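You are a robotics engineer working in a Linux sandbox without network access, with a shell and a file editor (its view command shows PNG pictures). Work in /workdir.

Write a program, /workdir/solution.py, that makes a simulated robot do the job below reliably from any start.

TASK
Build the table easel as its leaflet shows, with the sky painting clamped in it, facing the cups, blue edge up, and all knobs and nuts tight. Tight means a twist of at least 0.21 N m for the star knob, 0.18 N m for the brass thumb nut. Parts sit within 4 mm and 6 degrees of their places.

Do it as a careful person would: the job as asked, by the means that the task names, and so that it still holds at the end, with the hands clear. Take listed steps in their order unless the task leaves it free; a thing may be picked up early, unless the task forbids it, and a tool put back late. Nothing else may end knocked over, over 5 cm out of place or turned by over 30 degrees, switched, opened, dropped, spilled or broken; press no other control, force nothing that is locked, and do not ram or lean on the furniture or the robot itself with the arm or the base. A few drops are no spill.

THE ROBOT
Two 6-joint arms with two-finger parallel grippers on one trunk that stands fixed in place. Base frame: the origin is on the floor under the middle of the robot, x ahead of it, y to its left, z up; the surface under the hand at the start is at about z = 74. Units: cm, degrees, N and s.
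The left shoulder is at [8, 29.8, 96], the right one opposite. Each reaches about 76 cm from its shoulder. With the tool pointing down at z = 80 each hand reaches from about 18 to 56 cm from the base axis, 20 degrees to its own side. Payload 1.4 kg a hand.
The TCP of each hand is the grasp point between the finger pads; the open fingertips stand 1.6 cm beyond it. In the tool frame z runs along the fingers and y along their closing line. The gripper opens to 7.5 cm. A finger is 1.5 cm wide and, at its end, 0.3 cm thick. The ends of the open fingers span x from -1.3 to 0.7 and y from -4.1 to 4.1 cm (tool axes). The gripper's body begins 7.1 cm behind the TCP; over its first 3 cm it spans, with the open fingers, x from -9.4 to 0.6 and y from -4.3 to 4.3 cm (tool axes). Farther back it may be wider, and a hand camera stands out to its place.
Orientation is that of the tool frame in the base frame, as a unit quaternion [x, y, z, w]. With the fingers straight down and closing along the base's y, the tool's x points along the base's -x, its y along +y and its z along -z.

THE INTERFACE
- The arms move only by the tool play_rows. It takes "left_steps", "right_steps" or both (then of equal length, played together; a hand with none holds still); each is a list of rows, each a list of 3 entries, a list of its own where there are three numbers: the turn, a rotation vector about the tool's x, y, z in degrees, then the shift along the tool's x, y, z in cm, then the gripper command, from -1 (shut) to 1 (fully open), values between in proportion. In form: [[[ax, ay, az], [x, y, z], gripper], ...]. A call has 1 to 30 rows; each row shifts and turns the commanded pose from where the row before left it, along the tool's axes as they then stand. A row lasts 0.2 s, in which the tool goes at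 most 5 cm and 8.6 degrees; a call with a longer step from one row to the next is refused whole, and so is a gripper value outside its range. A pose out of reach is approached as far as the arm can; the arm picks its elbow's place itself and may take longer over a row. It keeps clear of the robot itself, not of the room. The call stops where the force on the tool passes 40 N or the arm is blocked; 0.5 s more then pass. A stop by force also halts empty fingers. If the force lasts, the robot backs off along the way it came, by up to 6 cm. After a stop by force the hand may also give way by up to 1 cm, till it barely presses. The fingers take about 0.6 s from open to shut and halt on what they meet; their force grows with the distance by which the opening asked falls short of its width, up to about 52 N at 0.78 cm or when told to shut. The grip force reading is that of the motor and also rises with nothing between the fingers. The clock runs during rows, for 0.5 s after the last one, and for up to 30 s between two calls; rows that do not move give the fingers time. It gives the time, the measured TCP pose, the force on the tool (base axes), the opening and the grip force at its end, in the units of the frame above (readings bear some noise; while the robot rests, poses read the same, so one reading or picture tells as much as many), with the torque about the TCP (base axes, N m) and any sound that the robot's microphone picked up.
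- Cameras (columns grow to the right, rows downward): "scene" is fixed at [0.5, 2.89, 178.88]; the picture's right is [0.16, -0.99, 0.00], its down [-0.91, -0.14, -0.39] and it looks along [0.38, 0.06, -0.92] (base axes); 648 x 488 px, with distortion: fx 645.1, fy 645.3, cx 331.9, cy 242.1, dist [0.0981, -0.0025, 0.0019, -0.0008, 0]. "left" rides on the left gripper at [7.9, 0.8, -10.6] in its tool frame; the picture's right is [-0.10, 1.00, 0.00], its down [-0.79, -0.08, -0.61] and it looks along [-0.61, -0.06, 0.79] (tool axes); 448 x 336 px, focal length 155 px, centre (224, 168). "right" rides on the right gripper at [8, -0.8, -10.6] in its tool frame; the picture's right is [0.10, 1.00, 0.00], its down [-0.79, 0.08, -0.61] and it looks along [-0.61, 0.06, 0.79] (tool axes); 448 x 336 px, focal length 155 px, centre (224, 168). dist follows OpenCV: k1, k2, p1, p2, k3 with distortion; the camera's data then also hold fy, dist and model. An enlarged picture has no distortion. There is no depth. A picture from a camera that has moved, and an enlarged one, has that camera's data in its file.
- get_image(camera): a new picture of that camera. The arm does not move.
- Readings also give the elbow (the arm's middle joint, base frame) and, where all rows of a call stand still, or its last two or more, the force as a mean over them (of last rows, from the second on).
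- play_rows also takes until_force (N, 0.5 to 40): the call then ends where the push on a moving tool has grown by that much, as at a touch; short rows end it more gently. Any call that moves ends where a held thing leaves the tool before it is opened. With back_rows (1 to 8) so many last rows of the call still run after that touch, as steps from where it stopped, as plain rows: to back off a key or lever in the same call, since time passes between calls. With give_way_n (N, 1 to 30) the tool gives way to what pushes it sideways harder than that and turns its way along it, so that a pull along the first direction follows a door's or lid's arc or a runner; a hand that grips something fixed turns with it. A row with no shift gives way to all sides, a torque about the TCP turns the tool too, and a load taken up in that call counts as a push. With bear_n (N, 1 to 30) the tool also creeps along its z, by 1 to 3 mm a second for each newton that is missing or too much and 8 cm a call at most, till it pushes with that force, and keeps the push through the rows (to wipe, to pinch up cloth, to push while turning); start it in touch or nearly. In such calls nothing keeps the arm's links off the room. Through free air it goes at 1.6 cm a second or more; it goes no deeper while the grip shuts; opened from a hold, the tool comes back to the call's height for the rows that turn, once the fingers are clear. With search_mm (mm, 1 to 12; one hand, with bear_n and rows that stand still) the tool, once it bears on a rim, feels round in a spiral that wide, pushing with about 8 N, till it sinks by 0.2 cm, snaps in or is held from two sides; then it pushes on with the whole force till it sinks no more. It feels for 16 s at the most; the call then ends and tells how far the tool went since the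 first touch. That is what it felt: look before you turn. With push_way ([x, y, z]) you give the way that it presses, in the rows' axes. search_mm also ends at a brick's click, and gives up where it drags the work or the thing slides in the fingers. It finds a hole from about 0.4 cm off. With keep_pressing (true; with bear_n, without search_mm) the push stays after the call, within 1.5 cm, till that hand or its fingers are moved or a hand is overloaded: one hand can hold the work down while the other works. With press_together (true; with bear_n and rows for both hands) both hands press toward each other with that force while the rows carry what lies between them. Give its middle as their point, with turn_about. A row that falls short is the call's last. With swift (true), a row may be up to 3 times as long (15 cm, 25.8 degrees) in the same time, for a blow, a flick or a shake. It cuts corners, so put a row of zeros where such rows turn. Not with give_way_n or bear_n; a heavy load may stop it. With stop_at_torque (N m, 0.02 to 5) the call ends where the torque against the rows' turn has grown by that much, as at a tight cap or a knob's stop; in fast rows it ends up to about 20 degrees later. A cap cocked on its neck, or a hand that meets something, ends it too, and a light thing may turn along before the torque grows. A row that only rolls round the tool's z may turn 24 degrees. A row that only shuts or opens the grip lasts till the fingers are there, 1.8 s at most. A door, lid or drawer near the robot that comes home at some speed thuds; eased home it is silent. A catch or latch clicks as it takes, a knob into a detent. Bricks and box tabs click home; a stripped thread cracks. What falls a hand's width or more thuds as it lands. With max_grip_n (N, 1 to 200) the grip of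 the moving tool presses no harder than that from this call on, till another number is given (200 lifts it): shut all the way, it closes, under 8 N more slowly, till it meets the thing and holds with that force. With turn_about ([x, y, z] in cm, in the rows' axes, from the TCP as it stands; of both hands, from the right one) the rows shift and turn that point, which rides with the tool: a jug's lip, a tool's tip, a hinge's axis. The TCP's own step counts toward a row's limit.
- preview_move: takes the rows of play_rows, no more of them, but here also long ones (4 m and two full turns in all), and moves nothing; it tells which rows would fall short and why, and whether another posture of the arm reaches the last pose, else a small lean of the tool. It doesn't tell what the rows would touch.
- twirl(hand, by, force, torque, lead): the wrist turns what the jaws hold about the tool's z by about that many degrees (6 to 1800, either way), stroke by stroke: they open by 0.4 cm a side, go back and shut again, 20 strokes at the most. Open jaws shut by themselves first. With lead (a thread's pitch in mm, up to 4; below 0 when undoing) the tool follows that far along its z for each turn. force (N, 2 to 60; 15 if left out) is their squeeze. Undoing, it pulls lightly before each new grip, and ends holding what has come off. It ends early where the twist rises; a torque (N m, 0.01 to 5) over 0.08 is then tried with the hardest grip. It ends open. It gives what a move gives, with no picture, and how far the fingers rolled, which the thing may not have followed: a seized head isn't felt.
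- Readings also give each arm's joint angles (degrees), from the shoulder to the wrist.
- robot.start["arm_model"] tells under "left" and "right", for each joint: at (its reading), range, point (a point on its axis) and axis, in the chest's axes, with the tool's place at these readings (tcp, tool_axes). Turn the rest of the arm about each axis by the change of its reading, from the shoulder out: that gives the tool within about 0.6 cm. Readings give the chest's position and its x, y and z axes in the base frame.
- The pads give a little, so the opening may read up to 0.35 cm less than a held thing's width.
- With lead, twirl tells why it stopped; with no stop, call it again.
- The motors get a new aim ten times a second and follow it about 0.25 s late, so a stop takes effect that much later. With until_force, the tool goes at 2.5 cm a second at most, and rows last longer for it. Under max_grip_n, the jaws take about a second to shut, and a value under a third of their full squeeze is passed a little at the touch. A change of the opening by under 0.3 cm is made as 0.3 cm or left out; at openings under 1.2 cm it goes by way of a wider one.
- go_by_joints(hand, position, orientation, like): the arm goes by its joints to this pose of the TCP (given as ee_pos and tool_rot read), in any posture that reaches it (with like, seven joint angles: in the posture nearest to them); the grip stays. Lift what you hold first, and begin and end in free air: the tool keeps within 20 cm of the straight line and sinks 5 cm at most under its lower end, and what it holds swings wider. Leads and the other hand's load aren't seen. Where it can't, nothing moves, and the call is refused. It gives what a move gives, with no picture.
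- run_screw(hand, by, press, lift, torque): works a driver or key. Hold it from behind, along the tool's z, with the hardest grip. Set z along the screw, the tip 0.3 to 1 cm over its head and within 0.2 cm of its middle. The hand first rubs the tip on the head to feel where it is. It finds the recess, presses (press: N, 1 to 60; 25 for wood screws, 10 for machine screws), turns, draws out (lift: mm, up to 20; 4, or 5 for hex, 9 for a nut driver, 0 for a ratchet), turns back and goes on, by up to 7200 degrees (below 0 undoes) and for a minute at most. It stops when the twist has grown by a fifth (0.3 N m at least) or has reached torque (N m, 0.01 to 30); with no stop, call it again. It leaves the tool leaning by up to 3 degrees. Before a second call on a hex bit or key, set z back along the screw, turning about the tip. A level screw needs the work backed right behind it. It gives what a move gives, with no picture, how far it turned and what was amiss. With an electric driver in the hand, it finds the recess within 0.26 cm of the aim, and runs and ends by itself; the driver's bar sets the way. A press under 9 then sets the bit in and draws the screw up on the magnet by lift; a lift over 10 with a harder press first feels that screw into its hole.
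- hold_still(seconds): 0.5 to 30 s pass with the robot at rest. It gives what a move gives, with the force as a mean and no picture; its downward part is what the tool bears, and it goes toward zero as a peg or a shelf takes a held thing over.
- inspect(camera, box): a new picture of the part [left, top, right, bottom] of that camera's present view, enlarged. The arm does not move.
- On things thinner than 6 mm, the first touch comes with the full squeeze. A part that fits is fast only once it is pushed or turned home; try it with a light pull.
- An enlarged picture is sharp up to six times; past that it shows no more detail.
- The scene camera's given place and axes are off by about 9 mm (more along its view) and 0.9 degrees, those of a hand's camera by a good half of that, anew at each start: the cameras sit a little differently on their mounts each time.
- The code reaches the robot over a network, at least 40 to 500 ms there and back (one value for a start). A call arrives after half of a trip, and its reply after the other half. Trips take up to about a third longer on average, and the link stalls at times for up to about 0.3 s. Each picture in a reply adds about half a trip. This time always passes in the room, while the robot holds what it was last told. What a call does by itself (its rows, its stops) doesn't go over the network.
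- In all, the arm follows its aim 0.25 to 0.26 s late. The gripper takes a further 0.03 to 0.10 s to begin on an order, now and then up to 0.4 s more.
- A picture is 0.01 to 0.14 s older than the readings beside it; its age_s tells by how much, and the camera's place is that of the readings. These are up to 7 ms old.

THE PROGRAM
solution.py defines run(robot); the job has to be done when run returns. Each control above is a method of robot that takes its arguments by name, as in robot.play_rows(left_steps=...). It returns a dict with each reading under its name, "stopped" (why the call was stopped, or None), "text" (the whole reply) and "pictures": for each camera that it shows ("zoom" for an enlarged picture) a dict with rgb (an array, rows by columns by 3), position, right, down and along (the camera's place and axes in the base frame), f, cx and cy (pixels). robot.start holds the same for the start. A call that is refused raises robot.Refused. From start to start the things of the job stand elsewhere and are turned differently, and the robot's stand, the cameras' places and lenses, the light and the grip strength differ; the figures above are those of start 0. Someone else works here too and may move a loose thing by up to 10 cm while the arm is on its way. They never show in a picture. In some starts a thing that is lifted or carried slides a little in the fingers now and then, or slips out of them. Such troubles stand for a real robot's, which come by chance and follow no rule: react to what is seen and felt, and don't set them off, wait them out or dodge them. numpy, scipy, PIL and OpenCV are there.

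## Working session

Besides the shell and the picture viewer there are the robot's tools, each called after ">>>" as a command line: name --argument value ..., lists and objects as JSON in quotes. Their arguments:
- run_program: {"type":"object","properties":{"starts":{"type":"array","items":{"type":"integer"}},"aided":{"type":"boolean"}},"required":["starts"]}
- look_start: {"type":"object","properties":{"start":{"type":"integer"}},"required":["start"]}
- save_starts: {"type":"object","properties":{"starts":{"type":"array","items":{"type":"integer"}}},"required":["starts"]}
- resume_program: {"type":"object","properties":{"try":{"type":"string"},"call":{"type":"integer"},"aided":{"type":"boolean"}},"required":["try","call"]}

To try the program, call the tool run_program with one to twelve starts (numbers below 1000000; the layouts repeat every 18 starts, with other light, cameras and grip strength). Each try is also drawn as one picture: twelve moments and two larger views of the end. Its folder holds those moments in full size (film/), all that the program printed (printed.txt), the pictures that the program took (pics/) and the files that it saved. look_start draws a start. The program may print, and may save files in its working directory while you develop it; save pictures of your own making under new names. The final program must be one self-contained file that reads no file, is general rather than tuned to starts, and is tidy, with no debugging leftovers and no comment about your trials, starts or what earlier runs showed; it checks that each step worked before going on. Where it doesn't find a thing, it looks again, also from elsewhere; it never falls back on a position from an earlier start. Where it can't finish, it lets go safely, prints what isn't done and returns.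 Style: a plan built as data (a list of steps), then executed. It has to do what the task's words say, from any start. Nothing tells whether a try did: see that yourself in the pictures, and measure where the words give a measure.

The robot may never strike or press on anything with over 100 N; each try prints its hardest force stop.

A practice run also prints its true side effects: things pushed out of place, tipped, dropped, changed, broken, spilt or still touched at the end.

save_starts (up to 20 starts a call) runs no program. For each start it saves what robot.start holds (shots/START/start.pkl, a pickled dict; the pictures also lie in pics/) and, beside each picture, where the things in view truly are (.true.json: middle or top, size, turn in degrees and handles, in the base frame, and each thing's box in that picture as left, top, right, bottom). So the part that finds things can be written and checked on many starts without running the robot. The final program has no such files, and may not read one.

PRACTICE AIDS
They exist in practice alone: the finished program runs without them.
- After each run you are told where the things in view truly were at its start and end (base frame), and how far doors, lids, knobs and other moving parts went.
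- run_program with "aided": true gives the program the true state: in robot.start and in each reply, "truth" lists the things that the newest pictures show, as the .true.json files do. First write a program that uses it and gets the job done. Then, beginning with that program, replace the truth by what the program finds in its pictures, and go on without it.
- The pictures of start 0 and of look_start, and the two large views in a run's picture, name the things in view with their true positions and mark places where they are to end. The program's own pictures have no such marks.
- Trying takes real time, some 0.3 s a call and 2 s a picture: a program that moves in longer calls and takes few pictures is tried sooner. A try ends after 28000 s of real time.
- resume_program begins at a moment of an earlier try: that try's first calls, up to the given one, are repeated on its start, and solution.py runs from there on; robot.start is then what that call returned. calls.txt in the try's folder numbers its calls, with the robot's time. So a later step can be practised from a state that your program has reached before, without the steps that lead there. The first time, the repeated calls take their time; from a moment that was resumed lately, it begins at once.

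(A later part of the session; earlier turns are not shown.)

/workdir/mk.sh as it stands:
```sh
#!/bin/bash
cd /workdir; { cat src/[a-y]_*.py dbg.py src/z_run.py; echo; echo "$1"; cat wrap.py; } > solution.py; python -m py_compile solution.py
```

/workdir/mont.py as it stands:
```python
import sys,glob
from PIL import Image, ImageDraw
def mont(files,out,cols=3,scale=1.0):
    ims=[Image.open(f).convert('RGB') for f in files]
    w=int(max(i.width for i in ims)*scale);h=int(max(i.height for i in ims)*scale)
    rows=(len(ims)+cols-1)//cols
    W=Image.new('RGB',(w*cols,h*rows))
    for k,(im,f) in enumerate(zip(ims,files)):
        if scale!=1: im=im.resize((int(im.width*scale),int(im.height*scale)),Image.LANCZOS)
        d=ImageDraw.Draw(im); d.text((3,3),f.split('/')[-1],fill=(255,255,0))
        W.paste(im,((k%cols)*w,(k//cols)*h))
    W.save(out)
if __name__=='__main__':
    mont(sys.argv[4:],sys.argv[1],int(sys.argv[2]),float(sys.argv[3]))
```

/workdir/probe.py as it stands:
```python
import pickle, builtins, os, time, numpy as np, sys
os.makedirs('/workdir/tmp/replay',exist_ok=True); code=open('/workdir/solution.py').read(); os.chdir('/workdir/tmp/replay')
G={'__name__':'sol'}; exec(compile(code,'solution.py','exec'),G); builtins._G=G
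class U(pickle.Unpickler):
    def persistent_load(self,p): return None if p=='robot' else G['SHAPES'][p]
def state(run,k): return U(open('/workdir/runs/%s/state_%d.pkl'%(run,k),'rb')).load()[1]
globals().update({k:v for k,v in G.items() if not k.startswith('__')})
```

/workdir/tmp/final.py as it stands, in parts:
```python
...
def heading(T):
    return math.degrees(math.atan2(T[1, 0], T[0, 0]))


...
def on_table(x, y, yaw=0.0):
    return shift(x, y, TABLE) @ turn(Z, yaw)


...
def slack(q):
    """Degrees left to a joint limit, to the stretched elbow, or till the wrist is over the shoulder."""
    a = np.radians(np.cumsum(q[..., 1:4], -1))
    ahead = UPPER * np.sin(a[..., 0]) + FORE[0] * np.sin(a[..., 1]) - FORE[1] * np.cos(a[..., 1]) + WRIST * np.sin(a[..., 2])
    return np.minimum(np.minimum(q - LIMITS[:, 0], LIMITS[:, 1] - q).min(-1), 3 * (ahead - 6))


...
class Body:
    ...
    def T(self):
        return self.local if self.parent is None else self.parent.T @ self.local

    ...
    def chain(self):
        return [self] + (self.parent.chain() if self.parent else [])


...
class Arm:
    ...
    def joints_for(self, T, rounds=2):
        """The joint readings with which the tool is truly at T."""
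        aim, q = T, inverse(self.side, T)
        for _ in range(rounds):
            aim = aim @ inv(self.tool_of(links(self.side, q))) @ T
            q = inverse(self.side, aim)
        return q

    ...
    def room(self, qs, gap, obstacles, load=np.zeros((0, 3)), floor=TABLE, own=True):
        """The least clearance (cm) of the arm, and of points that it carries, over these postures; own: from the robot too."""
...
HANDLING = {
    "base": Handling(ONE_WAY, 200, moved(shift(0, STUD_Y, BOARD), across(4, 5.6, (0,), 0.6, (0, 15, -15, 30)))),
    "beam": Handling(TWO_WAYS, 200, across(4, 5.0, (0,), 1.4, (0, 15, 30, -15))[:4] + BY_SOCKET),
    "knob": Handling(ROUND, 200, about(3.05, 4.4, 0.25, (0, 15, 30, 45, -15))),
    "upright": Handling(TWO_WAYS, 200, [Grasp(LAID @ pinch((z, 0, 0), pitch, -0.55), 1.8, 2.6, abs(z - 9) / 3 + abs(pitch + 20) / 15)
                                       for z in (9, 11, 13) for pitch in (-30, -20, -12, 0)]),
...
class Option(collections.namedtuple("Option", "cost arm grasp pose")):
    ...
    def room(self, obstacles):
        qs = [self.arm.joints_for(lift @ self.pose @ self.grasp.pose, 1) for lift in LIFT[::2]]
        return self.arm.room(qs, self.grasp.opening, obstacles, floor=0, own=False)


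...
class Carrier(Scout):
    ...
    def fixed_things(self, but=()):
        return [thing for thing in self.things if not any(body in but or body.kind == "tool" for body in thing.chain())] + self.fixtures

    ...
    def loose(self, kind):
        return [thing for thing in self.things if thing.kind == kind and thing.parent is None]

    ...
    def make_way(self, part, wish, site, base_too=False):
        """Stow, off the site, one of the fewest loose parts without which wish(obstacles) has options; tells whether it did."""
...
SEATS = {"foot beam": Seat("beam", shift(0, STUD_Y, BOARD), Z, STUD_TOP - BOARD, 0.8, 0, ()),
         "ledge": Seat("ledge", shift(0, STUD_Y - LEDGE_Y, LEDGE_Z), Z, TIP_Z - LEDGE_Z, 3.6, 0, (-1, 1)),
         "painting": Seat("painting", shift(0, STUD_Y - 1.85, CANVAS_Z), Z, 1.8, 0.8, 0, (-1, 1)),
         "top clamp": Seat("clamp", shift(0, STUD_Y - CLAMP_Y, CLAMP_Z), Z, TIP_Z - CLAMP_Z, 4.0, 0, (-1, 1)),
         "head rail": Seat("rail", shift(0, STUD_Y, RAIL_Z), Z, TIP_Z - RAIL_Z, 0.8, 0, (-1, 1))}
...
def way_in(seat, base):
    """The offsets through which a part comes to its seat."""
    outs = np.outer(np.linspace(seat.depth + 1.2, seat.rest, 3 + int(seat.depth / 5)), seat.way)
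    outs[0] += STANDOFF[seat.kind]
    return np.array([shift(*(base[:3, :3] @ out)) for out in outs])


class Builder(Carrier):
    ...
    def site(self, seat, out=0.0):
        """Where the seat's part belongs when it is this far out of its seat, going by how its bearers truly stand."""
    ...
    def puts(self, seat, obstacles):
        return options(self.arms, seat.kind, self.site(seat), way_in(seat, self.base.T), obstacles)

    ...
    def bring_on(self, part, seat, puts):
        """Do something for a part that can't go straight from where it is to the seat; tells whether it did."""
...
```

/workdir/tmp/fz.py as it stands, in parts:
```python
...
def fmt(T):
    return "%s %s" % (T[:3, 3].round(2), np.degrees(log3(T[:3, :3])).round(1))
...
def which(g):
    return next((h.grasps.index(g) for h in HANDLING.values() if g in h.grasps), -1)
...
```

```bash
cd /workdir; ./mk.sh; cat > t80.py <<'E'
from probe import *
import itertools
def show(w,tag):
    seat=SEATS['ledge']; part=w.loose('ledge')[0]
    now=w.fixed_things()
    picks=w.picks(part,now); puts=w.puts(seat,w.fixed_things([part]))
    print(tag,'base',fmt(w.base.T),'ledge',fmt(part.T))
    print('  picks',[(a.side,which(g),round(o.cost,1)) for (a,g),o in picks.items()])
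    print('  puts',[(a.side,which(g),round(o.cost,1)) for (a,g),o in puts.items()])
    print('  puts free',[(a.side,which(g),round(o.cost,1)) for (a,g),o in w.puts(seat,[b for b in w.fixed_things([part]) if b.chain()[-1] is w.base]).items()])
for run in ('045_start180','046_start203'):
    w=state(run,14); show(w,run)
    for t in w.things: print('   ',t.kind,fmt(t.T))
E
python t80.py; cat runs/049_start234/calls.txt | awk '{print $1,$2,$3}' | tail -3; sed -n 1,140p src/e_arm.py
```

```text
045_start180 base [39.78  9.82 74.  ] [  0.    0.  -49.7] ledge [27.06 51.22 74.  ] [  0.    0.  -15.4]
  picks [('left', 2, np.float64(11.9)), ('left', 0, np.float64(10.7)), ('left', 1, np.float64(9.8)), ('left', 14, np.float64(2.6)), ('left', 11, np.float64(0.9)), ('left', 8, np.float64(0.8)), ('left', 10, np.float64(0.6)), ('left', 7, np.float64(0.5)), ('left', 6, np.float64(0.5)), ('left', 9, np.float64(0.5))]
  puts [('left', 0, np.float64(1.2)), ('left', 1, np.float64(3.2)), ('left', 2, np.float64(1.1))]
  puts free [('left', 0, np.float64(1.2)), ('left', 1, np.float64(3.2)), ('left', 2, np.float64(1.1))]
    base [39.78  9.82 74.  ] [  0.    0.  -49.7]
    beam [42.54 12.28 75.96] [  0.    0.2 -49.6]
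    ledge [27.06 51.22 74.  ] [  0.    0.  -15.4]
    clamp [32.58 -9.55 74.  ] [  0.    0.  -86.7]
    upright [45.76  8.43 76.05] [ -0.3   0.5 -49.8]
    upright [39.28 16.08 76.01] [ -0.2   0.3 -49.5]
    rail [23.5  -7.58 74.  ] [ 0.   0.  86.2]
    painting [ 44.   -16.34  74.8 ] [  0.    0.  -84.5]
    cup [58.84 -1.96 74.  ] [0. 0. 0.]
    knob [36.19 19.89 79.59] [  0.    0.  -49.7]
    knob [49.1   4.63 79.61] [  0.    0.  -49.7]
    nut [48.02 42.13 74.  ] [ 0.  0. 15.]
    peg [40.6  17.17 81.19] [  8.5 -94.1  54.6]
    peg [47.24  9.67 81.24] [ 31.4 -86.2  31.3]
    cup [17.42 -2.37 74.  ] [0. 0. 0.]
    nut [46.04 35.28 74.  ] [0. 0. 0.]
046_start203 base [42.99 13.3  74.  ] [  0.    0.  -35.1] ledge [37.02 38.65 74.  ] [0.  0.  0.4]
  picks [('left', 8, np.float64(1.0)), ('left', 11, np.float64(0.2)), ('left', 10, np.float64(0.2)), ('left', 7, np.float64(0.1)), ('left', 9, np.float64(0.1)), ('left', 6, np.float64(0.1))]
  puts [('left', 0, np.float64(2.0)), ('left', 2, np.float64(1.4))]
  puts free [('left', 0, np.float64(2.0)), ('left', 2, np.float64(1.4))]
    base [42.99 13.3  74.  ] [  0.    0.  -35.1]
    beam [45.13 16.45 75.99] [ -0.2   0.1 -35.1]
    ledge [37.02 38.65 74.  ] [0.  0.  0.4]
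    clamp [ 45.05 -20.19  74.  ] [  0.    0.  -83.6]
    upright [49.24 13.56 76.04] [  0.2  -0.3 -34.2]
    upright [41.02 19.32 76.02] [  0.2  -0.3 -35.2]
    rail [ 27.07 -18.61  74.  ] [ 0.   0.  69.4]
    painting [26.93 -0.03 74.  ] [  0.    0.  -59.9]
    cup [ 35.35 -23.73  74.  ] [ 0.  0. -0.]
    knob [36.98 22.12 79.62] [  0.    0.  -35.1]
    nut [62.12 27.86 74.  ] [0. 0. 0.]
    nut [ 60.3  -10.31  74.  ] [0. 0. 0.]
    peg [41.96 20.69 81.29] [ 32.9 -90.4  53.8]
    peg [50.14 14.9  81.25] [ 43.2 -81.3  43.9]
    cup [ 34.02 -31.36  74.  ] [ 0.  0. -0.]
    knob [53.32 10.62 79.6 ] [  0.    0.  -35.1]
673 1388.6 s
674 1388.8 s
675 1395.5 s


# ---------------------------------------------------------------- an arm as it truly stands

JOINT_AXES = (2, 1, 1, 1, 0, 2)
WEIGHTS = ((1, (0, 0, 15), 1.3), (2, (14, 0, 5), 1.0), (3, (4, 0, -4), 0.5), (6, (-4, 0, -9), 0.8))
ERRORS, PASSING = 28, slice(22, 28)
FINGER_CLOUDS = {way: FINGERS[way].cloud(0.8) for way in FINGERS}
LIMB_CLOUDS = {2: LIMBS[2].cloud(3.0), 3: LIMBS[3].cloud(2.2)}


def joint_rates(F):
    """How each joint turns and shifts the tool, in columns."""
    axes = np.array([frame[:3, k] for frame, k in zip(F, JOINT_AXES)])
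    return np.r_[axes.T, np.cross(axes, [F[6][:3, 3] - frame[:3, 3] for frame in F[:6]]).T]


# The joints' zeros are off, most so at the wrist, but the tool's place reads about right when it hangs straight ahead.
ZEROS = np.radians([1.0, 1.0, 1.0, 2.8, 2.0, 1.7])
AHEAD = joint_rates(links("left", inverse("left", tool_at((33, 29.8, 88))))) * np.repeat([0, 1], 3)[:, None]


def error_terms(F):
    """How the tool is turned and shifted from its reading by one standard deviation of each of the arm's errors.

    They are: the joints' zeros, their sag, the hand's seat, the stand's, and a rest that passes as the arm moves."""
    J = joint_rates(F)
    centres = np.array([apply(F[i], c) for i, c, _ in WEIGHTS])
    borne = np.triu(np.ones((4, 4))) * [mass for *_, mass in WEIGHTS]
    arms = borne @ centres - borne.sum(1)[:, None] * [frame[:3, 3] for frame in F[1:5]]
    torques = 0.098 * (arms[:, 0] * J[1, 1:5] - arms[:, 1] * J[0, 1:5])
    return np.hstack([(J - AHEAD) * ZEROS, J[:, 1:5] * torques * np.radians([0.3, 0.3, 1, 1]),
                      np.kron(np.diag([math.radians(1.5), 0.35]), F[6][:3, :3]), play(1.0, 0.35), play(0.25, 0.12)])


class Arm:
    """One arm: its readings, what is known of their errors, and its bodies."""

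    def __init__(self, side, mount):
        self.side, self.mount, self.errors = side, mount, np.zeros(ERRORS)
        self.reading, self.aim, self.gap, self.grip = np.eye(4), np.eye(4), 7.5, 1.0
        self.load, self.grasp, self.taken_by, self.watching, self.travelled = None, None, None, False, False
        self.tool = Body("tool", None, np.eye(4))
        self.camera = Body("camera", None, mount, self.tool)
        self.fingers = [Body("robot", FINGERS[way], np.eye(4), self.tool) for way in (-1, 1)]
        self.hand = [Body("robot", HAND_SHAPE, np.eye(4), self.tool), Body("lens", lens_shape(mount), np.eye(4), self.tool)]
        self.limbs = [Body("robot", shape, np.eye(4)) for shape in LIMBS]
        self.hand_cloud = np.vstack([body.shape.cloud(1.3) for body in self.hand])

    @property
    def q(self):
        return inverse(self.side, self.reading)

    def bodies(self):
        return self.fingers + self.hand + self.limbs

    def tool_of(self, F):
        return nudged(F[6], F[6][:3, 3], error_terms(F) @ self.errors)

    def update(self):
        F = links(self.side, self.q)
        self.tool.local = self.tool_of(F)
        for way, finger in zip((-1, 1), self.fingers):
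            finger.local = shift(y=way * self.gap / 2)
        for limb, frame in zip(self.limbs, F):
            limb.local = frame

    def joints_for(self, T, rounds=2):
        """The joint readings with which the tool is truly at T."""
        aim, q = T, inverse(self.side, T)
        for _ in range(rounds):
            aim = aim @ inv(self.tool_of(links(self.side, q))) @ T
            q = inverse(self.side, aim)
        return q

    def outline(self, gap):
        """Points on the hand in the tool's axes, and the room that each of them wants."""
        fingers = np.vstack([FINGER_CLOUDS[way] + (0, way * gap / 2, 0) for way in (-1, 1)])
        return np.vstack([fingers, self.hand_cloud]), np.r_[0.06 * (1.55 - fingers[:, 2]), np.full(len(self.hand_cloud), 0.5)]

    def room(self, qs, gap, obstacles, load=np.zeros((0, 3)), floor=TABLE, own=True):
        """The least clearance (cm) of the arm, and of points that it carries, over these postures; own: from the robot too."""
        points, pad = self.outline(gap)
        pad = np.r_[pad, np.zeros(len(load)), np.full(sum(map(len, LIMB_CLOUDS.values())), 0.5)]
        clouds, least = [], 9.0
        for q in qs:
            F = links(self.side, q)
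            hand = apply(self.tool_of(F), np.vstack([points, load]))
            clouds += [hand] + [apply(F[i], cloud) for i, cloud in LIMB_CLOUDS.items()]
            if own and hand[:, 0].min() < FRONT + 5:
                least = min(least, STAND.distance(apply(F[6], points)).min() - 0.55)
            for i in range(3 * own):
                least = min(least, 2 * LIMBS[i].distance(apply(inv(F[i]), hand[len(points) - len(self.hand_cloud)::3])).min() + 0.3)
        return min(least, clearance(np.vstack(clouds), obstacles, np.tile(pad, len(qs)), floor))


def distances(P, obstacles):
    """How far each point keeps from the obstacles; from 3.5 cm on, all is one."""
    d = np.full(len(P), 3.5)
    low, high = P.min(0) - 3.5, P.max(0) + 3.5
    for body in obstacles:
        lo, hi = body.bounds()
        if np.all(lo < high) and np.all(hi > low):
            near = np.flatnonzero(P[:, 2] < hi[2] + 3.5)
            for k in (0, 1):
                near = near[np.abs(P[near, k] - (lo[k] + hi[k]) / 2) < (hi[k] - lo[k]) / 2 + 3.5]
            if len(near):
                d[near] = np.minimum(d[near], body.shape.distance(apply(inv(body.T), P[near])))
    return d


def clearance(P, obstacles, pad=0.0, floor=TABLE):
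    """How far the points keep from the floor level and the obstacles, less their pads."""
    return float((np.minimum(distances(P, obstacles), P[:, 2] - floor) - pad).min())


class Doubt:
    """The joint covariance of all that is estimated: poses of bodies and errors of arms."""

    def __init__(self):
        self.spans, self.P = {}, np.zeros((0, 0))

    def reset(self, key, basis):
        if key not in self.spans:
            self.spans[key] = slice(len(self.P), len(self.P) + len(basis))
            self.P = np.pad(self.P, (0, len(basis)))
        self.P[self.spans[key]] = self.P[:, self.spans[key]] = 0
        self.widen(key, basis)

    def widen(self, key, basis):
        self.P[self.spans[key], self.spans[key]] += basis @ basis.T

    def widen_together(self, bases):
        """Widen the doubt of several bodies by steps that they take in common."""
        rows = [k for key in bases for k in range(len(self.P))[self.spans[key]]]
        steps = np.array([step for basis in bases.values() for step in basis])
        self.P[np.ix_(rows, rows)] += steps @ steps.T if rows else 0

    def mark(self):
        return self.P.copy(), {key: key.errors.copy() if isinstance(key, Arm) else key.local for key in self.spans}
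```

```bash
cd /workdir; cat > t80.py <<'E'
from probe import *
import itertools
def show(w,tag):
    seat=SEATS['ledge']; part=w.loose('ledge')[0]
    now=w.fixed_things()
    picks=w.picks(part,now); puts=w.puts(seat,w.fixed_things([part]))
    print(tag,'base',fmt(w.base.T),'ledge',fmt(part.T))
    print('  picks',[(a.side,which(g),round(float(o.cost),1)) for (a,g),o in picks.items()])
    print('  puts',[(a.side,which(g),round(float(o.cost),1)) for (a,g),o in puts.items()])
    print('  puts free',[(a.side,which(g),round(float(o.cost),1)) for (a,g),o in w.puts(seat,[b for b in w.fixed_things([part]) if b.chain()[-1] is w.base]).items()])
    for a in w.arms[:1]:
      for k in (0,1,2):
        g=HANDLING['ledge'].grasps[k]
        qs=np.array([a.joints_for(o@w.site(seat)@g.pose,1) for o in way_in(seat,w.base.T)])
        print('    ',k,slack(qs).round(1),[round(a.room([q],g.opening,w.fixed_things([part])),2) for q in qs], qs[[0,-1]].round().tolist())
w=state('045_start180',14); w.base.local=on_table(37.1,13.5,-58); w.loose('ledge')[0].local=on_table(45.2,45.1,-45); show(w,234)
for yaw in (-60,-56,-54,-50):
    w.base.local=on_table(37.1,13.5,yaw); show(w,234)
w=state('046_start203',14); w.base.local=on_table(38.4,4.2,-52); p=w.loose('painting')[0]; p.local=on_table(24.1,23.8,-90); show(w,239)
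E
python t80.py
```

```text
234 base [37.1 13.5 74. ] [  0.   0. -58.] ledge [45.2 45.1 74. ] [  0.   0. -45.]
  picks [('left', 12, 3.9), ('left', 17, 3.7), ('left', 14, 2.1), ('left', 2, 1.6), ('left', 9, 1.5), ('left', 0, 1.2), ('left', 1, 1.1), ('left', 7, 0.7), ('left', 10, 0.7)]
  puts [('left', 2, 24.7)]
  puts free [('left', 2, 24.7)]
     0 [26.9 35.  43.3 45.8 39.8 34.7 30.8] [np.float64(-0.22), np.float64(0.46), np.float64(1.15), 1.65, 1.4, 0.58, 0.77] [[1.0, -11.0, 106.0, 61.0, -38.0, -47.0], [1.0, 6.0, 144.0, 7.0, -38.0, -47.0]]
     1 [23.6 31.6 39.8 48.4 42.6 37.4 33.3] [np.float64(-0.42), np.float64(0.29), np.float64(1.01), 1.57, 0.88, -0.0, -0.01] [[-1.0, -9.0, 103.0, 64.0, -34.0, -47.0], [-1.0, 6.0, 142.0, 11.0, -34.0, -47.0]]
     2 [30.5 38.5 45.7 42.9 37.  32.1 28.4] [np.float64(0.02), np.float64(0.67), np.float64(1.33), 1.89, 1.49, 1.12, 1.06] [[3.0, -12.0, 109.0, 58.0, -42.0, -47.0], [3.0, 6.0, 147.0, 2.0, -42.0, -47.0]]
234 base [37.1 13.5 74. ] [  0.   0. -60.] ledge [45.2 45.1 74. ] [  0.   0. -45.]
  picks [('left', 12, 3.9), ('left', 17, 3.7), ('left', 14, 2.1), ('left', 2, 1.6), ('left', 9, 1.5), ('left', 0, 1.2), ('left', 1, 1.1), ('left', 7, 0.7), ('left', 10, 0.7)]
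  puts []
  puts free []
     0 [25.1 33.2 41.4 47.6 41.6 36.7 32.8] [np.float64(-0.67), np.float64(0.05), np.float64(0.79), np.float64(1.55), 1.39, 0.58, 0.77] [[2.0, -9.0, 104.0, 63.0, -39.0, -50.0], [2.0, 7.0, 142.0, 9.0, -39.0, -50.0]]
     1 [21.9 30.  38.2 46.7 44.3 39.2 35.1] [np.float64(-0.54), np.float64(-0.12), np.float64(0.64), np.float64(1.43), 0.88, -0.01, -0.01] [[-0.0, -7.0, 101.0, 66.0, -35.0, -49.0], [-0.0, 7.0, 140.0, 13.0, -35.0, -49.0]]
     2 [28.4 36.5 44.5 44.5 39.  34.2 30.5] [np.float64(-0.43), np.float64(0.27), np.float64(0.99), np.float64(1.73), 1.49, 1.12, 1.06] [[4.0, -10.0, 107.0, 60.0, -44.0, -50.0], [4.0, 7.0, 144.0, 5.0, -44.0, -50.0]]
234 base [37.1 13.5 74. ] [  0.   0. -56.] ledge [45.2 45.1 74. ] [  0.   0. -45.]
  picks [('left', 12, 3.9), ('left', 17, 3.7), ('left', 14, 2.1), ('left', 2, 1.6), ('left', 9, 1.5), ('left', 0, 1.2), ('left', 1, 1.1), ('left', 7, 0.7), ('left', 10, 0.7)]
  puts [('left', 0, 16.3), ('left', 2, 8.7)]
  puts free [('left', 0, 16.3), ('left', 2, 8.7)]
     0 [28.7 36.7 45.  44.1 38.  32.9 28.9] [np.float64(0.22), np.float64(0.85), np.float64(1.49), 1.65, 1.4, 0.58, 0.77] [[0.0, -12.0, 108.0, 59.0, -37.0, -44.0], [0.0, 4.0, 146.0, 4.0, -37.0, -44.0]]
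     1 [25.1 33.1 41.4 47.1 40.9 35.7 31.5] [np.float64(0.01), np.float64(0.68), np.float64(1.36), 1.57, 0.88, -0.0, -0.01] [[-2.0, -10.0, 104.0, 63.0, -33.0, -44.0], [-2.0, 4.0, 143.0, 9.0, -33.0, -44.0]]
     2 [32.4 40.4 47.1 41.  35.1 30.1 26.3] [np.float64(0.46), np.float64(1.05), np.float64(1.65), 1.89, 1.49, 1.13, 1.05] [[2.0, -14.0, 111.0, 56.0, -41.0, -44.0], [2.0, 5.0, 149.0, -1.0, -41.0, -44.0]]
234 base [37.1 13.5 74. ] [  0.   0. -54.] ledge [45.2 45.1 74. ] [  0.   0. -45.]
  picks [('left', 12, 3.9), ('left', 17, 3.7), ('left', 14, 2.1), ('left', 2, 1.6), ('left', 9, 1.5), ('left', 0, 1.2), ('left', 1, 1.1), ('left', 7, 0.7), ('left', 10, 0.7)]
  puts [('left', 0, 4.4), ('left', 2, 1.8)]
  puts free [('left', 0, 4.4), ('left', 2, 1.8)]
     0 [30.3 38.3 46.6 42.4 36.3 31.1 27. ] [np.float64(0.64), np.float64(1.22), 1.65, 1.66, 1.4, 0.58, 0.77] [[-0.0, -14.0, 109.0, 58.0, -36.0, -41.0], [-0.0, 3.0, 148.0, 2.0, -36.0, -41.0]]
     1 [26.6 34.6 42.8 45.6 39.3 34.  29.8] [np.float64(0.44), np.float64(1.06), 1.63, 1.57, 0.88, -0.0, -0.01] [[-2.0, -12.0, 106.0, 61.0, -32.0, -41.0], [-2.0, 3.0, 145.0, 7.0, -32.0, -41.0]]
     2 [34.2 42.2 46.  39.2 33.2 28.1 24.3] [np.float64(0.87), np.float64(1.41), 1.68, 1.89, 1.49, 1.13, 1.05] [[2.0, -16.0, 113.0, 54.0, -39.0, -41.0], [2.0, 3.0, 151.0, -3.0, -39.0, -41.0]]
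234 base [37.1 13.5 74. ] [  0.   0. -50.] ledge [45.2 45.1 74. ] [  0.   0. -45.]
  picks [('left', 12, 3.9), ('left', 17, 3.7), ('left', 14, 2.1), ('left', 2, 1.6), ('left', 9, 1.5), ('left', 0, 1.2), ('left', 1, 1.1), ('left', 7, 0.7), ('left', 10, 0.7)]
  puts [('left', 0, 1.9), ('left', 2, 2.1)]
  puts free [('left', 0, 1.9), ('left', 2, 2.1)]
     0 [33.2 41.1 44.4 39.3 33.1 27.7 23.5] [np.float64(1.44), np.float64(1.94), 1.66, 1.66, 1.41, 0.58, 0.78] [[-2.0, -17.0, 112.0, 55.0, -32.0, -35.0], [-2.0, 0.0, 151.0, -2.0, -32.0, -35.0]]
     1 [29.2 37.1 45.3 42.7 36.4 31.  26.6] [np.float64(1.25), np.float64(1.8), 1.64, 1.56, 0.88, 0.0, -0.01] [[-4.0, -15.0, 108.0, 59.0, -29.0, -35.0], [-4.0, 0.0, 148.0, 3.0, -29.0, -35.0]]
     2 [37.3 42.5 42.4 35.9 29.8 24.5 20.5] [np.float64(1.65), np.float64(2.09), 1.69, 1.9, 1.5, 1.14, 1.05] [[0.0, -20.0, 116.0, 51.0, -36.0, -35.0], [0.0, 1.0, 154.0, -8.0, -36.0, -35.0]]
239 base [38.4  4.2 74. ] [  0.   0. -52.] ledge [37.02 38.65 74.  ] [0.  0.  0.4]
  picks [('left', 8, 1.0), ('left', 11, 0.2), ('left', 10, 0.2), ('left', 7, 0.1), ('left', 9, 0.1), ('left', 6, 0.1)]
  puts []
  puts free [('left', 0, 1.7), ('left', 2, 0.9)]
     0 [47.1 51.  47.7 40.8 34.7 29.6 25.6] [2.98, 2.06, 1.58, 1.56, 1.26, 0.13, -1.01] [[-21.0, -16.0, 111.0, 41.0, -26.0, -24.0], [-21.0, 3.0, 149.0, -16.0, -26.0, -24.0]]
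     1 [42.  50.  51.9 44.9 38.7 33.5 29.4] [np.float64(2.87), 2.08, 1.55, 1.41, 0.57, -0.22, -0.95] [[-22.0, -12.0, 106.0, 46.0, -24.0, -25.0], [-22.0, 3.0, 146.0, -9.0, -24.0, -25.0]]
     2 [48.3 48.3 43.6 36.7 30.7 25.7 21.9] [2.98, 2.05, 1.58, 1.8, 1.58, -1.02, -1.14] [[-19.0, -19.0, 115.0, 36.0, -28.0, -24.0], [-20.0, 3.0, 153.0, -23.0, -28.0, -24.0]]
```

```bash
cd /workdir; cat > t81.py <<'E'
from probe import *
import glob
for d in sorted(glob.glob('/workdir/runs/04[3-8]_start*')):
    run=d.split('/')[-1]; out=[]
    for k in (10,12,13,14,15,16,18,20,22,24):
        try: w=state(run,k); out.append('%d:(%.1f %.1f %.0f)'%(k,*w.base.T[:2,3],heading(w.base.T)))
        except Exception as e: pass
    print(run,int(run.split('start')[1])%18,' '.join(out))
E
python t81.py
cat > t82.py <<'E'
from probe import *
w=state('046_start203',14); w.base.local=on_table(38.4,4.2,-52); p=w.loose('painting')[0]; p.local=on_table(24.1,23.8,-90)
w.loose('clamp')[0].local=on_table(45.2,-23.9,-60)
seat=SEATS['ledge']; part=w.loose('ledge')[0]
print('painting picks',[(a.side,which(g),round(float(o.cost),1)) for (a,g),o in w.picks(p,w.fixed_things()).items()])
print('painting puts',[(a.side,which(g),round(float(o.cost),1)) for (a,g),o in w.puts(SEATS['painting'],w.fixed_things([p,part])).items()])
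w.shift_part=lambda part,pick,put: print('shift',part.kind,fmt(put.pose))
print(w.bring_on(part,seat,w.puts(seat,w.fixed_things([part]))))
print(w.make_way(part,lambda others: w.puts(seat,others).values(),None))
E
python t82.py
```

```text
043_start163 1 10:(38.0 10.0 -70) 12:(38.0 9.9 -70) 13:(38.0 9.9 -70) 14:(38.1 10.0 -70) 15:(38.2 9.5 -70) 16:(38.3 9.6 -70) 18:(38.2 9.6 -70) 20:(38.0 9.5 -71) 22:(38.7 9.5 -70) 24:(38.2 9.5 -70)
043_start170 8 10:(43.3 17.2 -88) 12:(43.3 17.1 -88) 13:(43.3 17.1 -88)
043_start171 9 10:(40.0 8.0 -130) 12:(40.0 8.1 -130) 13:(40.0 8.0 -130) 14:(40.0 8.0 -130) 15:(40.1 7.9 -130) 16:(40.2 7.9 -130) 18:(40.1 7.8 -130) 20:(39.9 7.9 -132) 22:(39.8 7.9 -130) 24:(40.0 7.9 -130)
043_start173 11 
043_start174 12 10:(39.9 14.0 -50) 12:(39.8 13.9 -52) 13:(39.9 13.9 -52) 14:(39.8 14.0 -52) 15:(39.9 13.8 -52) 16:(39.9 13.7 -52) 18:(39.8 13.7 -52) 20:(39.5 13.7 -53) 22:(40.3 14.2 -52) 24:(39.9 13.7 -52)
043_start175 13 10:(36.0 2.0 -60) 12:(35.9 1.8 -60) 13:(35.9 1.8 -60) 14:(36.0 1.9 -60)
043_start176 14 10:(36.1 5.9 -70) 12:(35.9 5.8 -70) 13:(36.1 5.8 -69) 14:(36.2 5.9 -70) 15:(36.2 5.8 -69) 16:(36.2 5.8 -69) 18:(36.1 5.9 -69) 20:(36.3 6.3 -70) 22:(37.0 6.1 -69)
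043_start177 15 10:(40.1 -0.0 -80) 12:(40.0 -0.1 -81) 13:(40.1 -0.1 -80) 14:(40.2 -0.1 -81) 15:(40.1 -0.1 -81) 16:(40.2 -0.1 -81) 18:(40.2 -0.1 -81) 20:(40.0 0.1 -81) 22:(40.3 -0.4 -81) 24:(40.1 -0.1 -81)
044_start11 11 
045_start180 0 10:(40.0 10.0 -50) 12:(39.9 9.8 -50) 13:(39.8 9.8 -50) 14:(39.8 9.8 -50) 15:(39.8 9.8 -50) 16:(39.9 9.9 -50) 18:(39.8 10.0 -49) 20:(38.9 9.9 -50) 22:(39.1 9.6 -50) 24:(39.9 9.7 -50)
045_start183 3 
045_start187 7 10:(34.1 16.0 -50) 12:(34.1 15.9 -50) 13:(34.3 16.0 -48) 14:(34.4 15.9 -49) 15:(34.4 15.9 -48) 16:(34.4 15.9 -48) 18:(34.4 15.9 -48) 20:(34.0 16.3 -49) 22:(34.1 16.1 -48) 24:(34.3 15.9 -49)
045_start188 8 10:(40.0 14.0 -60) 12:(40.0 14.0 -60) 13:(40.7 14.1 -58) 14:(40.7 14.1 -58) 15:(40.9 13.8 -58) 16:(40.9 13.8 -58) 18:(40.9 13.8 -58) 20:(40.5 13.4 -58) 22:(41.1 13.5 -57) 24:(40.9 13.9 -58)
045_start189 9 10:(40.1 7.9 -130) 12:(40.0 7.9 -130) 13:(40.1 7.7 -129) 14:(40.2 7.7 -130) 15:(40.5 7.9 -129) 16:(40.5 7.8 -129) 18:(40.7 7.8 -129) 20:(41.6 8.2 -130) 22:(40.7 8.1 -129) 24:(40.4 7.9 -129)
045_start191 11 10:(35.9 4.2 -50) 12:(35.8 4.1 -51) 13:(38.3 4.7 -39) 14:(38.4 4.8 -39) 15:(38.5 4.8 -39) 16:(38.5 4.9 -39) 18:(38.6 4.8 -39) 20:(37.9 5.0 -40) 22:(37.7 5.2 -39) 24:(38.3 4.8 -40)
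045_start193 13 10:(36.0 2.0 -60) 12:(35.6 1.8 -61) 13:(35.6 1.9 -61) 14:(35.6 1.9 -61) 15:(35.7 1.8 -61) 16:(35.7 1.8 -61) 18:(35.6 1.9 -61) 20:(35.6 2.1 -61) 22:(35.7 2.3 -60) 24:(35.7 1.9 -61)
045_start194 14 10:(36.2 6.0 -50) 12:(36.2 5.9 -50) 13:(36.3 5.9 -49) 14:(36.3 6.0 -50) 15:(36.3 6.0 -50) 16:(36.3 6.0 -50) 18:(36.3 6.0 -50) 20:(36.7 6.9 -50) 22:(36.4 6.2 -49) 24:(36.3 6.1 -50)
046_start199 1 10:(42.1 -1.8 -60) 12:(42.2 -1.9 -60) 13:(42.2 -1.9 -61) 14:(42.2 -1.9 -61) 15:(42.2 -1.9 -61) 16:(42.3 -1.9 -61) 18:(42.2 -1.8 -61) 20:(42.5 -1.9 -61) 22:(42.2 -2.4 -61) 24:(42.0 -2.0 -61)
046_start200 2 10:(38.0 21.9 -50) 12:(38.0 21.9 -50) 13:(38.0 21.8 -50) 14:(38.0 22.0 -50) 15:(38.1 21.9 -50) 16:(38.1 21.9 -50) 18:(38.1 21.9 -50) 20:(38.1 21.2 -51) 22:(38.0 21.9 -50) 24:(38.0 21.9 -50)
046_start201 3 10:(38.2 14.0 -60) 12:(38.1 13.9 -60) 13:(38.5 13.9 -59) 14:(38.5 14.1 -60) 15:(38.5 14.0 -60) 16:(38.5 14.0 -60) 18:(38.4 14.0 -60) 20:(38.4 14.1 -60)
046_start202 4 10:(40.1 9.9 -70) 12:(40.2 10.0 -70) 13:(40.2 10.0 -70) 14:(40.2 10.1 -70) 15:(40.3 9.8 -70) 16:(40.3 9.9 -70) 18:(40.3 9.9 -70) 20:(40.1 10.1 -70) 22:(41.0 10.3 -69) 24:(40.3 10.0 -70)
046_start203 5 10:(40.0 12.0 -50) 12:(39.9 11.8 -49) 13:(42.9 13.3 -35) 14:(43.0 13.3 -35) 15:(42.9 13.3 -35) 16:(42.9 13.3 -35) 18:(43.0 13.3 -35) 20:(42.2 13.5 -35) 22:(42.6 13.9 -34) 24:(42.8 13.3 -35)
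046_start204 6 10:(36.1 7.9 -70) 12:(36.0 7.9 -70) 13:(36.1 8.0 -69) 14:(36.3 8.0 -70) 15:(36.4 7.8 -70) 16:(36.4 7.9 -70) 18:(36.4 7.7 -70) 20:(36.7 8.0 -71) 22:(36.9 7.9 -70)
046_start208 10 10:(38.0 4.0 -60) 12:(37.9 3.9 -60) 13:(38.0 3.9 -61) 14:(38.0 3.9 -60) 15:(38.0 3.9 -61) 16:(38.0 3.9 -61) 18:(38.0 3.9 -61) 20:(37.3 4.2 -61) 22:(38.2 4.0 -60) 24:(37.9 3.9 -60)
046_start209 11 10:(37.9 6.2 -50) 12:(37.9 6.1 -50) 13:(39.6 6.6 -43) 14:(39.6 6.6 -43) 15:(39.7 6.6 -43) 16:(39.7 6.6 -43) 18:(39.7 6.7 -43) 20:(39.0 7.6 -43) 22:(39.7 6.9 -43) 24:(39.6 6.6 -43)
047_start218 2 
047_start219 3 10:(38.0 13.9 -50) 12:(38.0 13.8 -49) 13:(38.0 13.8 -49) 14:(37.9 13.8 -49) 15:(38.0 13.7 -49) 16:(38.0 13.8 -49) 18:(38.0 13.9 -49) 20:(37.9 13.8 -50) 22:(37.4 13.4 -50) 24:(38.0 13.8 -49)
047_start222 6 10:(36.0 12.0 -50) 12:(35.9 11.8 -50) 13:(35.9 11.9 -50)
047_start223 7 
047_start228 12 10:(36.0 16.2 -50) 12:(36.0 16.2 -50) 13:(36.0 16.1 -49) 14:(36.0 16.2 -49) 15:(36.1 16.0 -50) 16:(36.1 16.0 -50) 18:(36.1 15.9 -50) 20:(35.8 15.9 -50) 22:(35.9 16.1 -49) 24:(36.1 16.1 -50)
047_start231 15 10:(40.1 -0.2 -80) 12:(40.1 -0.4 -80) 13:(40.2 -0.3 -80) 14:(40.2 -0.3 -80) 15:(40.2 -0.3 -80) 16:(40.2 -0.4 -80) 18:(40.2 -0.4 -80) 20:(39.6 -0.2 -82) 22:(39.7 -1.0 -81) 24:(40.1 -0.4 -80)
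047_start232 16 10:(40.1 16.1 -50) 12:(40.1 15.9 -50) 13:(40.1 16.0 -50) 14:(40.2 16.1 -50) 15:(40.2 16.0 -50) 16:(40.2 16.0 -50) 18:(40.2 16.0 -50) 20:(40.2 16.3 -51) 22:(39.8 16.4 -50) 24:(40.2 16.0 -50)
047_start233 17 10:(38.1 14.1 -60) 12:(38.1 14.1 -60) 13:(38.3 14.0 -60) 14:(38.3 14.1 -60) 15:(38.2 14.0 -60) 16:(38.2 14.0 -60) 18:(38.3 14.1 -60) 20:(38.0 13.7 -60) 22:(37.8 14.0 -60) 24:(38.2 14.0 -60)
048_start223 7 
painting picks [('left', 12, 12.5), ('left', 7, 11.8), ('left', 1, 0.9), ('left', 3, 1.0), ('left', 9, 10.9), ('right', 7, 0.6), ('right', 9, 3.9), ('left', 5, 8.0), ('left', 2, 2.8), ('left', 6, 6.8), ('left', 0, 0.6), ('left', 4, 2.4), ('right', 17, 0.4), ('right', 16, 0.3), ('right', 15, 0.3), ('right', 11, 0.3), ('right', 8, 0.3), ('right', 10, 0.2)]
painting puts [('left', 0, 0.6), ('left', 12, 1.1), ('left', 13, 0.5), ('left', 14, 1.8)]
False
shift painting [39. 30. 74.] [0. 0. 0.]
True
```

```bash
cd /workdir; python mont.py tmp/m.png 3 1.0 runs/049_start238/pics/991_zoom.png runs/049_start238/pics/995_zoom.png runs/049_start238/pics/999_zoom.png runs/049_start238/pics/990_right.png runs/049_start238/pics/994_right.png runs/049_start238/pics/998_right.png; ls runs/049_start238/pics | grep png | sort -n | tail -5; grep -n "" runs/049_start238/calls.txt | tail -30
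```

```text
1273_zoom.png
1275_right.png
1276_zoom.png
1279_right.png
1280_zoom.png
1192:1192 1931.9 s play_rows
1193:1193 1931.9 s get_image
1194:1194 1932.0 s inspect
1195:1195 1934.0 s play_rows
1196:1196 1934.7 s play_rows
1197:1197 1934.8 s get_image
1198:1198 1934.9 s inspect
1199:1199 1938.8 s play_rows
1200:1200 1941.4 s play_rows
1201:1201 1941.5 s get_image
1202:1202 1941.6 s inspect
1203:1203 1944.7 s play_rows
1204:1204 1947.3 s play_rows
1205:1205 1949.2 s play_rows
1206:1206 1951.0 s play_rows
1207:1207 1951.1 s get_image
1208:1208 1951.2 s inspect
1209:1209 1953.1 s play_rows
1210:1210 1953.9 s play_rows
1211:1211 1953.9 s get_image
1212:1212 1954.0 s inspect
1213:1213 1957.9 s play_rows
1214:1214 1958.0 s get_image
1215:1215 1958.1 s inspect
1216:1216 1960.6 s play_rows
1217:1217 1962.3 s play_rows
1218:1218 1962.4 s get_image
1219:1219 1962.5 s inspect
1220:1220 1970.4 s play_rows
1221:1221 1972.3 s play_rows
```

View /workdir/tmp/m.png

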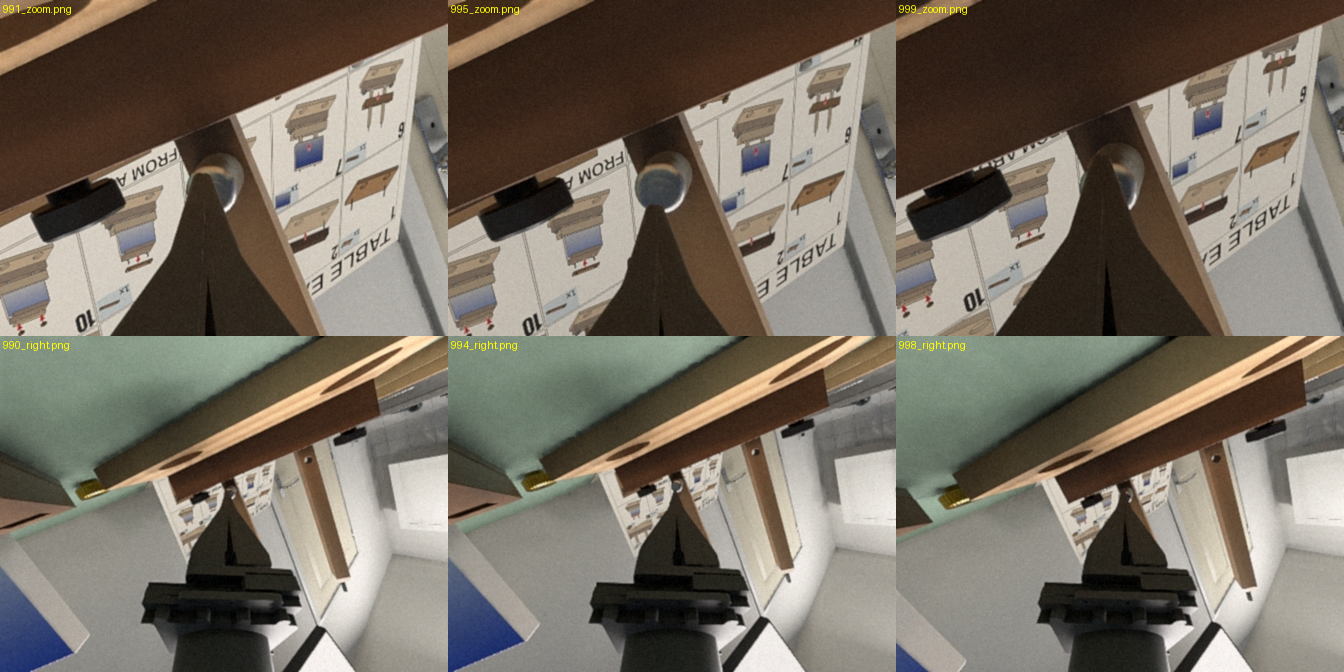

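```bash
cd /workdir; cat src/h_shop.py | sed -n 120,269p; cat src/c_parts.py | grep -n -i "peg\|upright\|CROSS"
```

```text
        back = np.linalg.norm((part.local - self.taken_from[part])[:2, 3]) < 2.5
        part.local = self.taken_from[part] if back else shift(z=TABLE - part.bounds()[0][2]) @ part.local
        self.doubt.reset(part, LYING)
        return part

    def reading_for(self, arm, T):
        q = arm.joints_for(T)
        if slack(q) < -0.5:
            raise Trouble("a pose is out of the %s arm's reach" % arm.side)
        return forward(arm.side, q)

    def glide(self, arm, T, cm=1.0, degrees=4.0, **options):
        """Move the tool straight to T."""
        way = [arm.aim] + line_of(arm.aim, self.reading_for(arm, T), 50, 50)
        return self.play(arm, paced(way, cm, degrees), **options)

    def shaken(self, arm, aims, sizes):
        """The aims with a tremor of the joints laid over them, which undoes their friction."""
        return [forward(arm.side, inverse(arm.side, aim) + (-1) ** k * size * TREMOR) for k, (aim, size) in enumerate(zip(aims, sizes))]

    def settle(self, arm, T, cm=1.0, close=0.07, lag=2.0):
        """Move the tool straight to T through free air, and make up for what it falls short, unless that is over the lag."""
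        start = arm.aim
        for k, trust in enumerate((1.0, 0.7, 0.6, 0.5, 0.5, 0.5)):
            goal = self.reading_for(arm, T)
            aims = paced([arm.aim, goal], cm, 4.0) + self.shaken(arm, [goal] * 9, np.linspace(1, 0, 9))
            if self.play(arm, aims) or gap_between(arm.aim, arm.reading)[0] > lag:
                self.play(arm, paced([arm.aim, start], cm, 4.0))
                raise Trouble("the %s hand was stopped" % arm.side)
            arm.aim = blend(arm.aim, arm.reading, trust)
            far, angle = gap_between(arm.tool.T, T)
            if far < close and angle < 6 * close or k >= 2 and far < 0.5:
                return
        raise Trouble("the %s hand falls short" % arm.side)

    def way_to(self, arm, T):
        goal = inverse(arm.side, self.reading_for(arm, T))
        return next(filter(None, (find_way(arm, goal, self.obstacles(arm), self.rng, margin) for margin in (1.8, 1.1))), None)

    def travel(self, arm, T, way=None):
        """Bring the tool to T round all that is in the way."""
        way = way or self.way_to(arm, T)
        if way is None:
            raise Trouble("there is no free way for the %s arm" % arm.side)
        arm.aim, arm.watching, arm.travelled, aims = arm.reading, False, True, []
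        for a, b in zip(way, way[1:]):
            poses = [forward(arm.side, q) for q in [a] + between(a, b, 1.5)]
            aims += paced(poses, *((3.5, 7.5) if arm.load is None else (2.5, 6.0)))
        if self.play(arm, aims) or gap_between(arm.reading, aims[-1])[0] > 3:
            raise Trouble("the %s arm was held up on its way" % arm.side)

    def open(self, arm, gap, **options):
        arm.grip = float(np.clip(gap / 3.75 - 1, -1, 1))
        self.play(arm, [arm.aim], **options)

    # -- looking

    def shoot(self, arm=None, around=None):
        """A picture of an arm's camera or of the scene camera; an enlarged one of the points around, if given."""
        name, camera = (arm.side, arm.camera) if arm else ("scene", self.scene)
        if around is None:
            return View(self.robot.get_image(camera=name)["pictures"][name], camera)
        lens = self.lenses[name]
        size = np.array(lens["rgb"].shape[1::-1])
        Q = apply(inv(camera.T), around)
        U = np.clip(Q[:, :2] / np.maximum(Q[:, 2:], 1) * lens["f"] + (lens["cx"], lens["cy"]), 0, size)
        half = size / 2 * np.clip(((np.ptp(U, axis=0) + 16) / size).max(), 0.22, 1)
        middle = np.clip((U.min(0) + U.max(0)) / 2, half, size - half)
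        box = np.r_[middle - half, middle + half].round().astype(int).tolist()
        return View(self.robot.inspect(camera=name, box=box)["pictures"]["zoom"], camera)

    def screens(self):
        return self.things + self.fixtures[:1] + [body for arm in self.arms for body in arm.bodies()]

    def supports(self, views, bodies, across=False):
        """For each body, the share of its visible edge that the views confirm, and how many points that is."""
        screens, shares = self.screens(), {}
        for body in bodies:
            each = np.array([view.support(body, screens, across) for view in views])
            shares[body] = (each[:, 0] @ each[:, 1] / max(1, each[:, 1].sum()), int(each[:, 1].sum()))
        return shares

    def study(self, views, marks):
        """Bring the model into line with what these pictures show of the marks. Returns the supports of those in view."""
        arms = [arm for arm in self.arms if any(view.camera is arm.camera for view in views)]
        screens = self.screens()
        targets = [mark for mark in marks if any(len(view.visible(mark, screens)[0]) >= 8 for view in views)]
        for attempt in range(2):
            nodes = {node for body in targets + [view.camera for view in views] for node in body.chain()}
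            bodies = [key for key in self.doubt.spans if key in nodes]
            free, gain = self.doubt.freedom(bodies, [arm for arm in self.arms if arm in arms or arm.tool in nodes])
            before = {body: body.local for body in free}
            a, spread = fit(views, targets, free, screens, rng=self.rng)
            if attempt == 0:
                shares = self.supports(views, targets)
            for body, local in before.items():
                body.local = local
            good = [body for body in targets if shares[body][0] > 0.4]
            if len(good) == len(targets) or attempt == 1:
                self.doubt.accept(gain, a, spread)
            if len(good) in (0, len(targets)):
                break
            targets = good
        for view in views:
            view.charts = {}
        note("study", views, shares, self)
        return shares

    def confirmed(self, views, body, across=False):
        """The support of a body with all that it bears; across: that of the edges across it where this is less, as when it has slid."""
        family = [thing for thing in self.things if body in thing.chain()]
        return min(pooled(self.supports(views, family, way)) for way in {False, across})

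    def seek(self, views, body, doubt, across=False, marks=None, least=0.55):
        """Search more widely for a body that the views don't confirm, and keep what is found if they confirm that better."""
        before, mark = self.confirmed(views, body, across), self.doubt.mark()
        if before < least:
            self.doubt.widen(body, doubt)
            self.study(views, marks or [body])
            if self.confirmed(views, body, across) < before + (0.03 if marks else 0.15):
                self.doubt.rewind(mark)
            note("seek", body.kind, before, self.confirmed(views, body, across))

    def look(self, arm, around=None, needed=None, whole=True, afar=None):
        """Study the hand's view, and the parts of it and of a second camera's that show the points around and afar.

        The needed thing and the load are sought more widely where they don't show. Returns the pictures."""
        for thing in self.things:
            if thing.parent is None:
                self.doubt.widen(thing, LYING * (0.1, 0.03, 0.03))
        self.doubt.widen(self.scene, play(0.02, 0.03))
        carried, arm.travelled = arm.load is not None and arm.travelled, False
        if carried:
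            self.doubt.widen(arm.load, IN_HAND)
        views = [self.shoot(arm)] if whole else []
        second = self.other(arm) if self.other(arm).watching else None
        views += [self.shoot(camera, P) for camera, P in ((arm, around), (second, afar)) if P is not None]
        marks = self.things + arm.fingers * (arm.load is None)
        shares = self.study(views, marks)
        if needed and afar is None and not any(needed in body.chain() for body in shares):
            views.append(self.shoot(None, reach_of(needed, 6)))
            self.study(views, marks)
        if needed:
            self.seek(views, needed, LYING * (5, 1.2, 1.2), marks=marks)
        if arm.load:
            self.seek(views, arm.load, 4 * IN_HAND, carried)
            arm.grasp = arm.grasp.but_at(inv(arm.load.local))
        if needed and self.confirmed(views, needed) < 0.45:
            raise Lost(needed)
        return views
6:POST_X, POST_TOP, POST_TIP, CROSS_HOLE = 5.0, 23.8, 26.2, 5.2
7:PEG_SHANK, PEG_LENGTH = 2.6, 4.9
31:        post.ring((0, k * 0.9, CROSS_HOLE), 0.41, X, Z)
34:    peg = Shape().barrel(0, 0, (0, 0.25), 0.27, 0.39).barrel(0, 0, (0.25, PEG_SHANK), 0.39).ring((0, 0, 0.01), 0.27)
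35:    peg.barrel(0, 0, (PEG_SHANK, PEG_LENGTH - 0.05), 0.7).ring((0, 0, PEG_SHANK), 0.7).ring((0, 0, PEG_LENGTH - 0.04), 0.66)
42:    return {"base": base, "beam": beam, "knob": knob, "upright": post, "peg": peg, "ledge": ledge,
49:CROSS_RINGS = Shape().ring((0, -0.9, CROSS_HOLE), 0.41, X, Z).ring((0, 0.9, CROSS_HOLE), 0.41, X, Z)
50:CROSS_RINGS.box(both(0.4), both(0.4), both(0.4, CROSS_HOLE))
```

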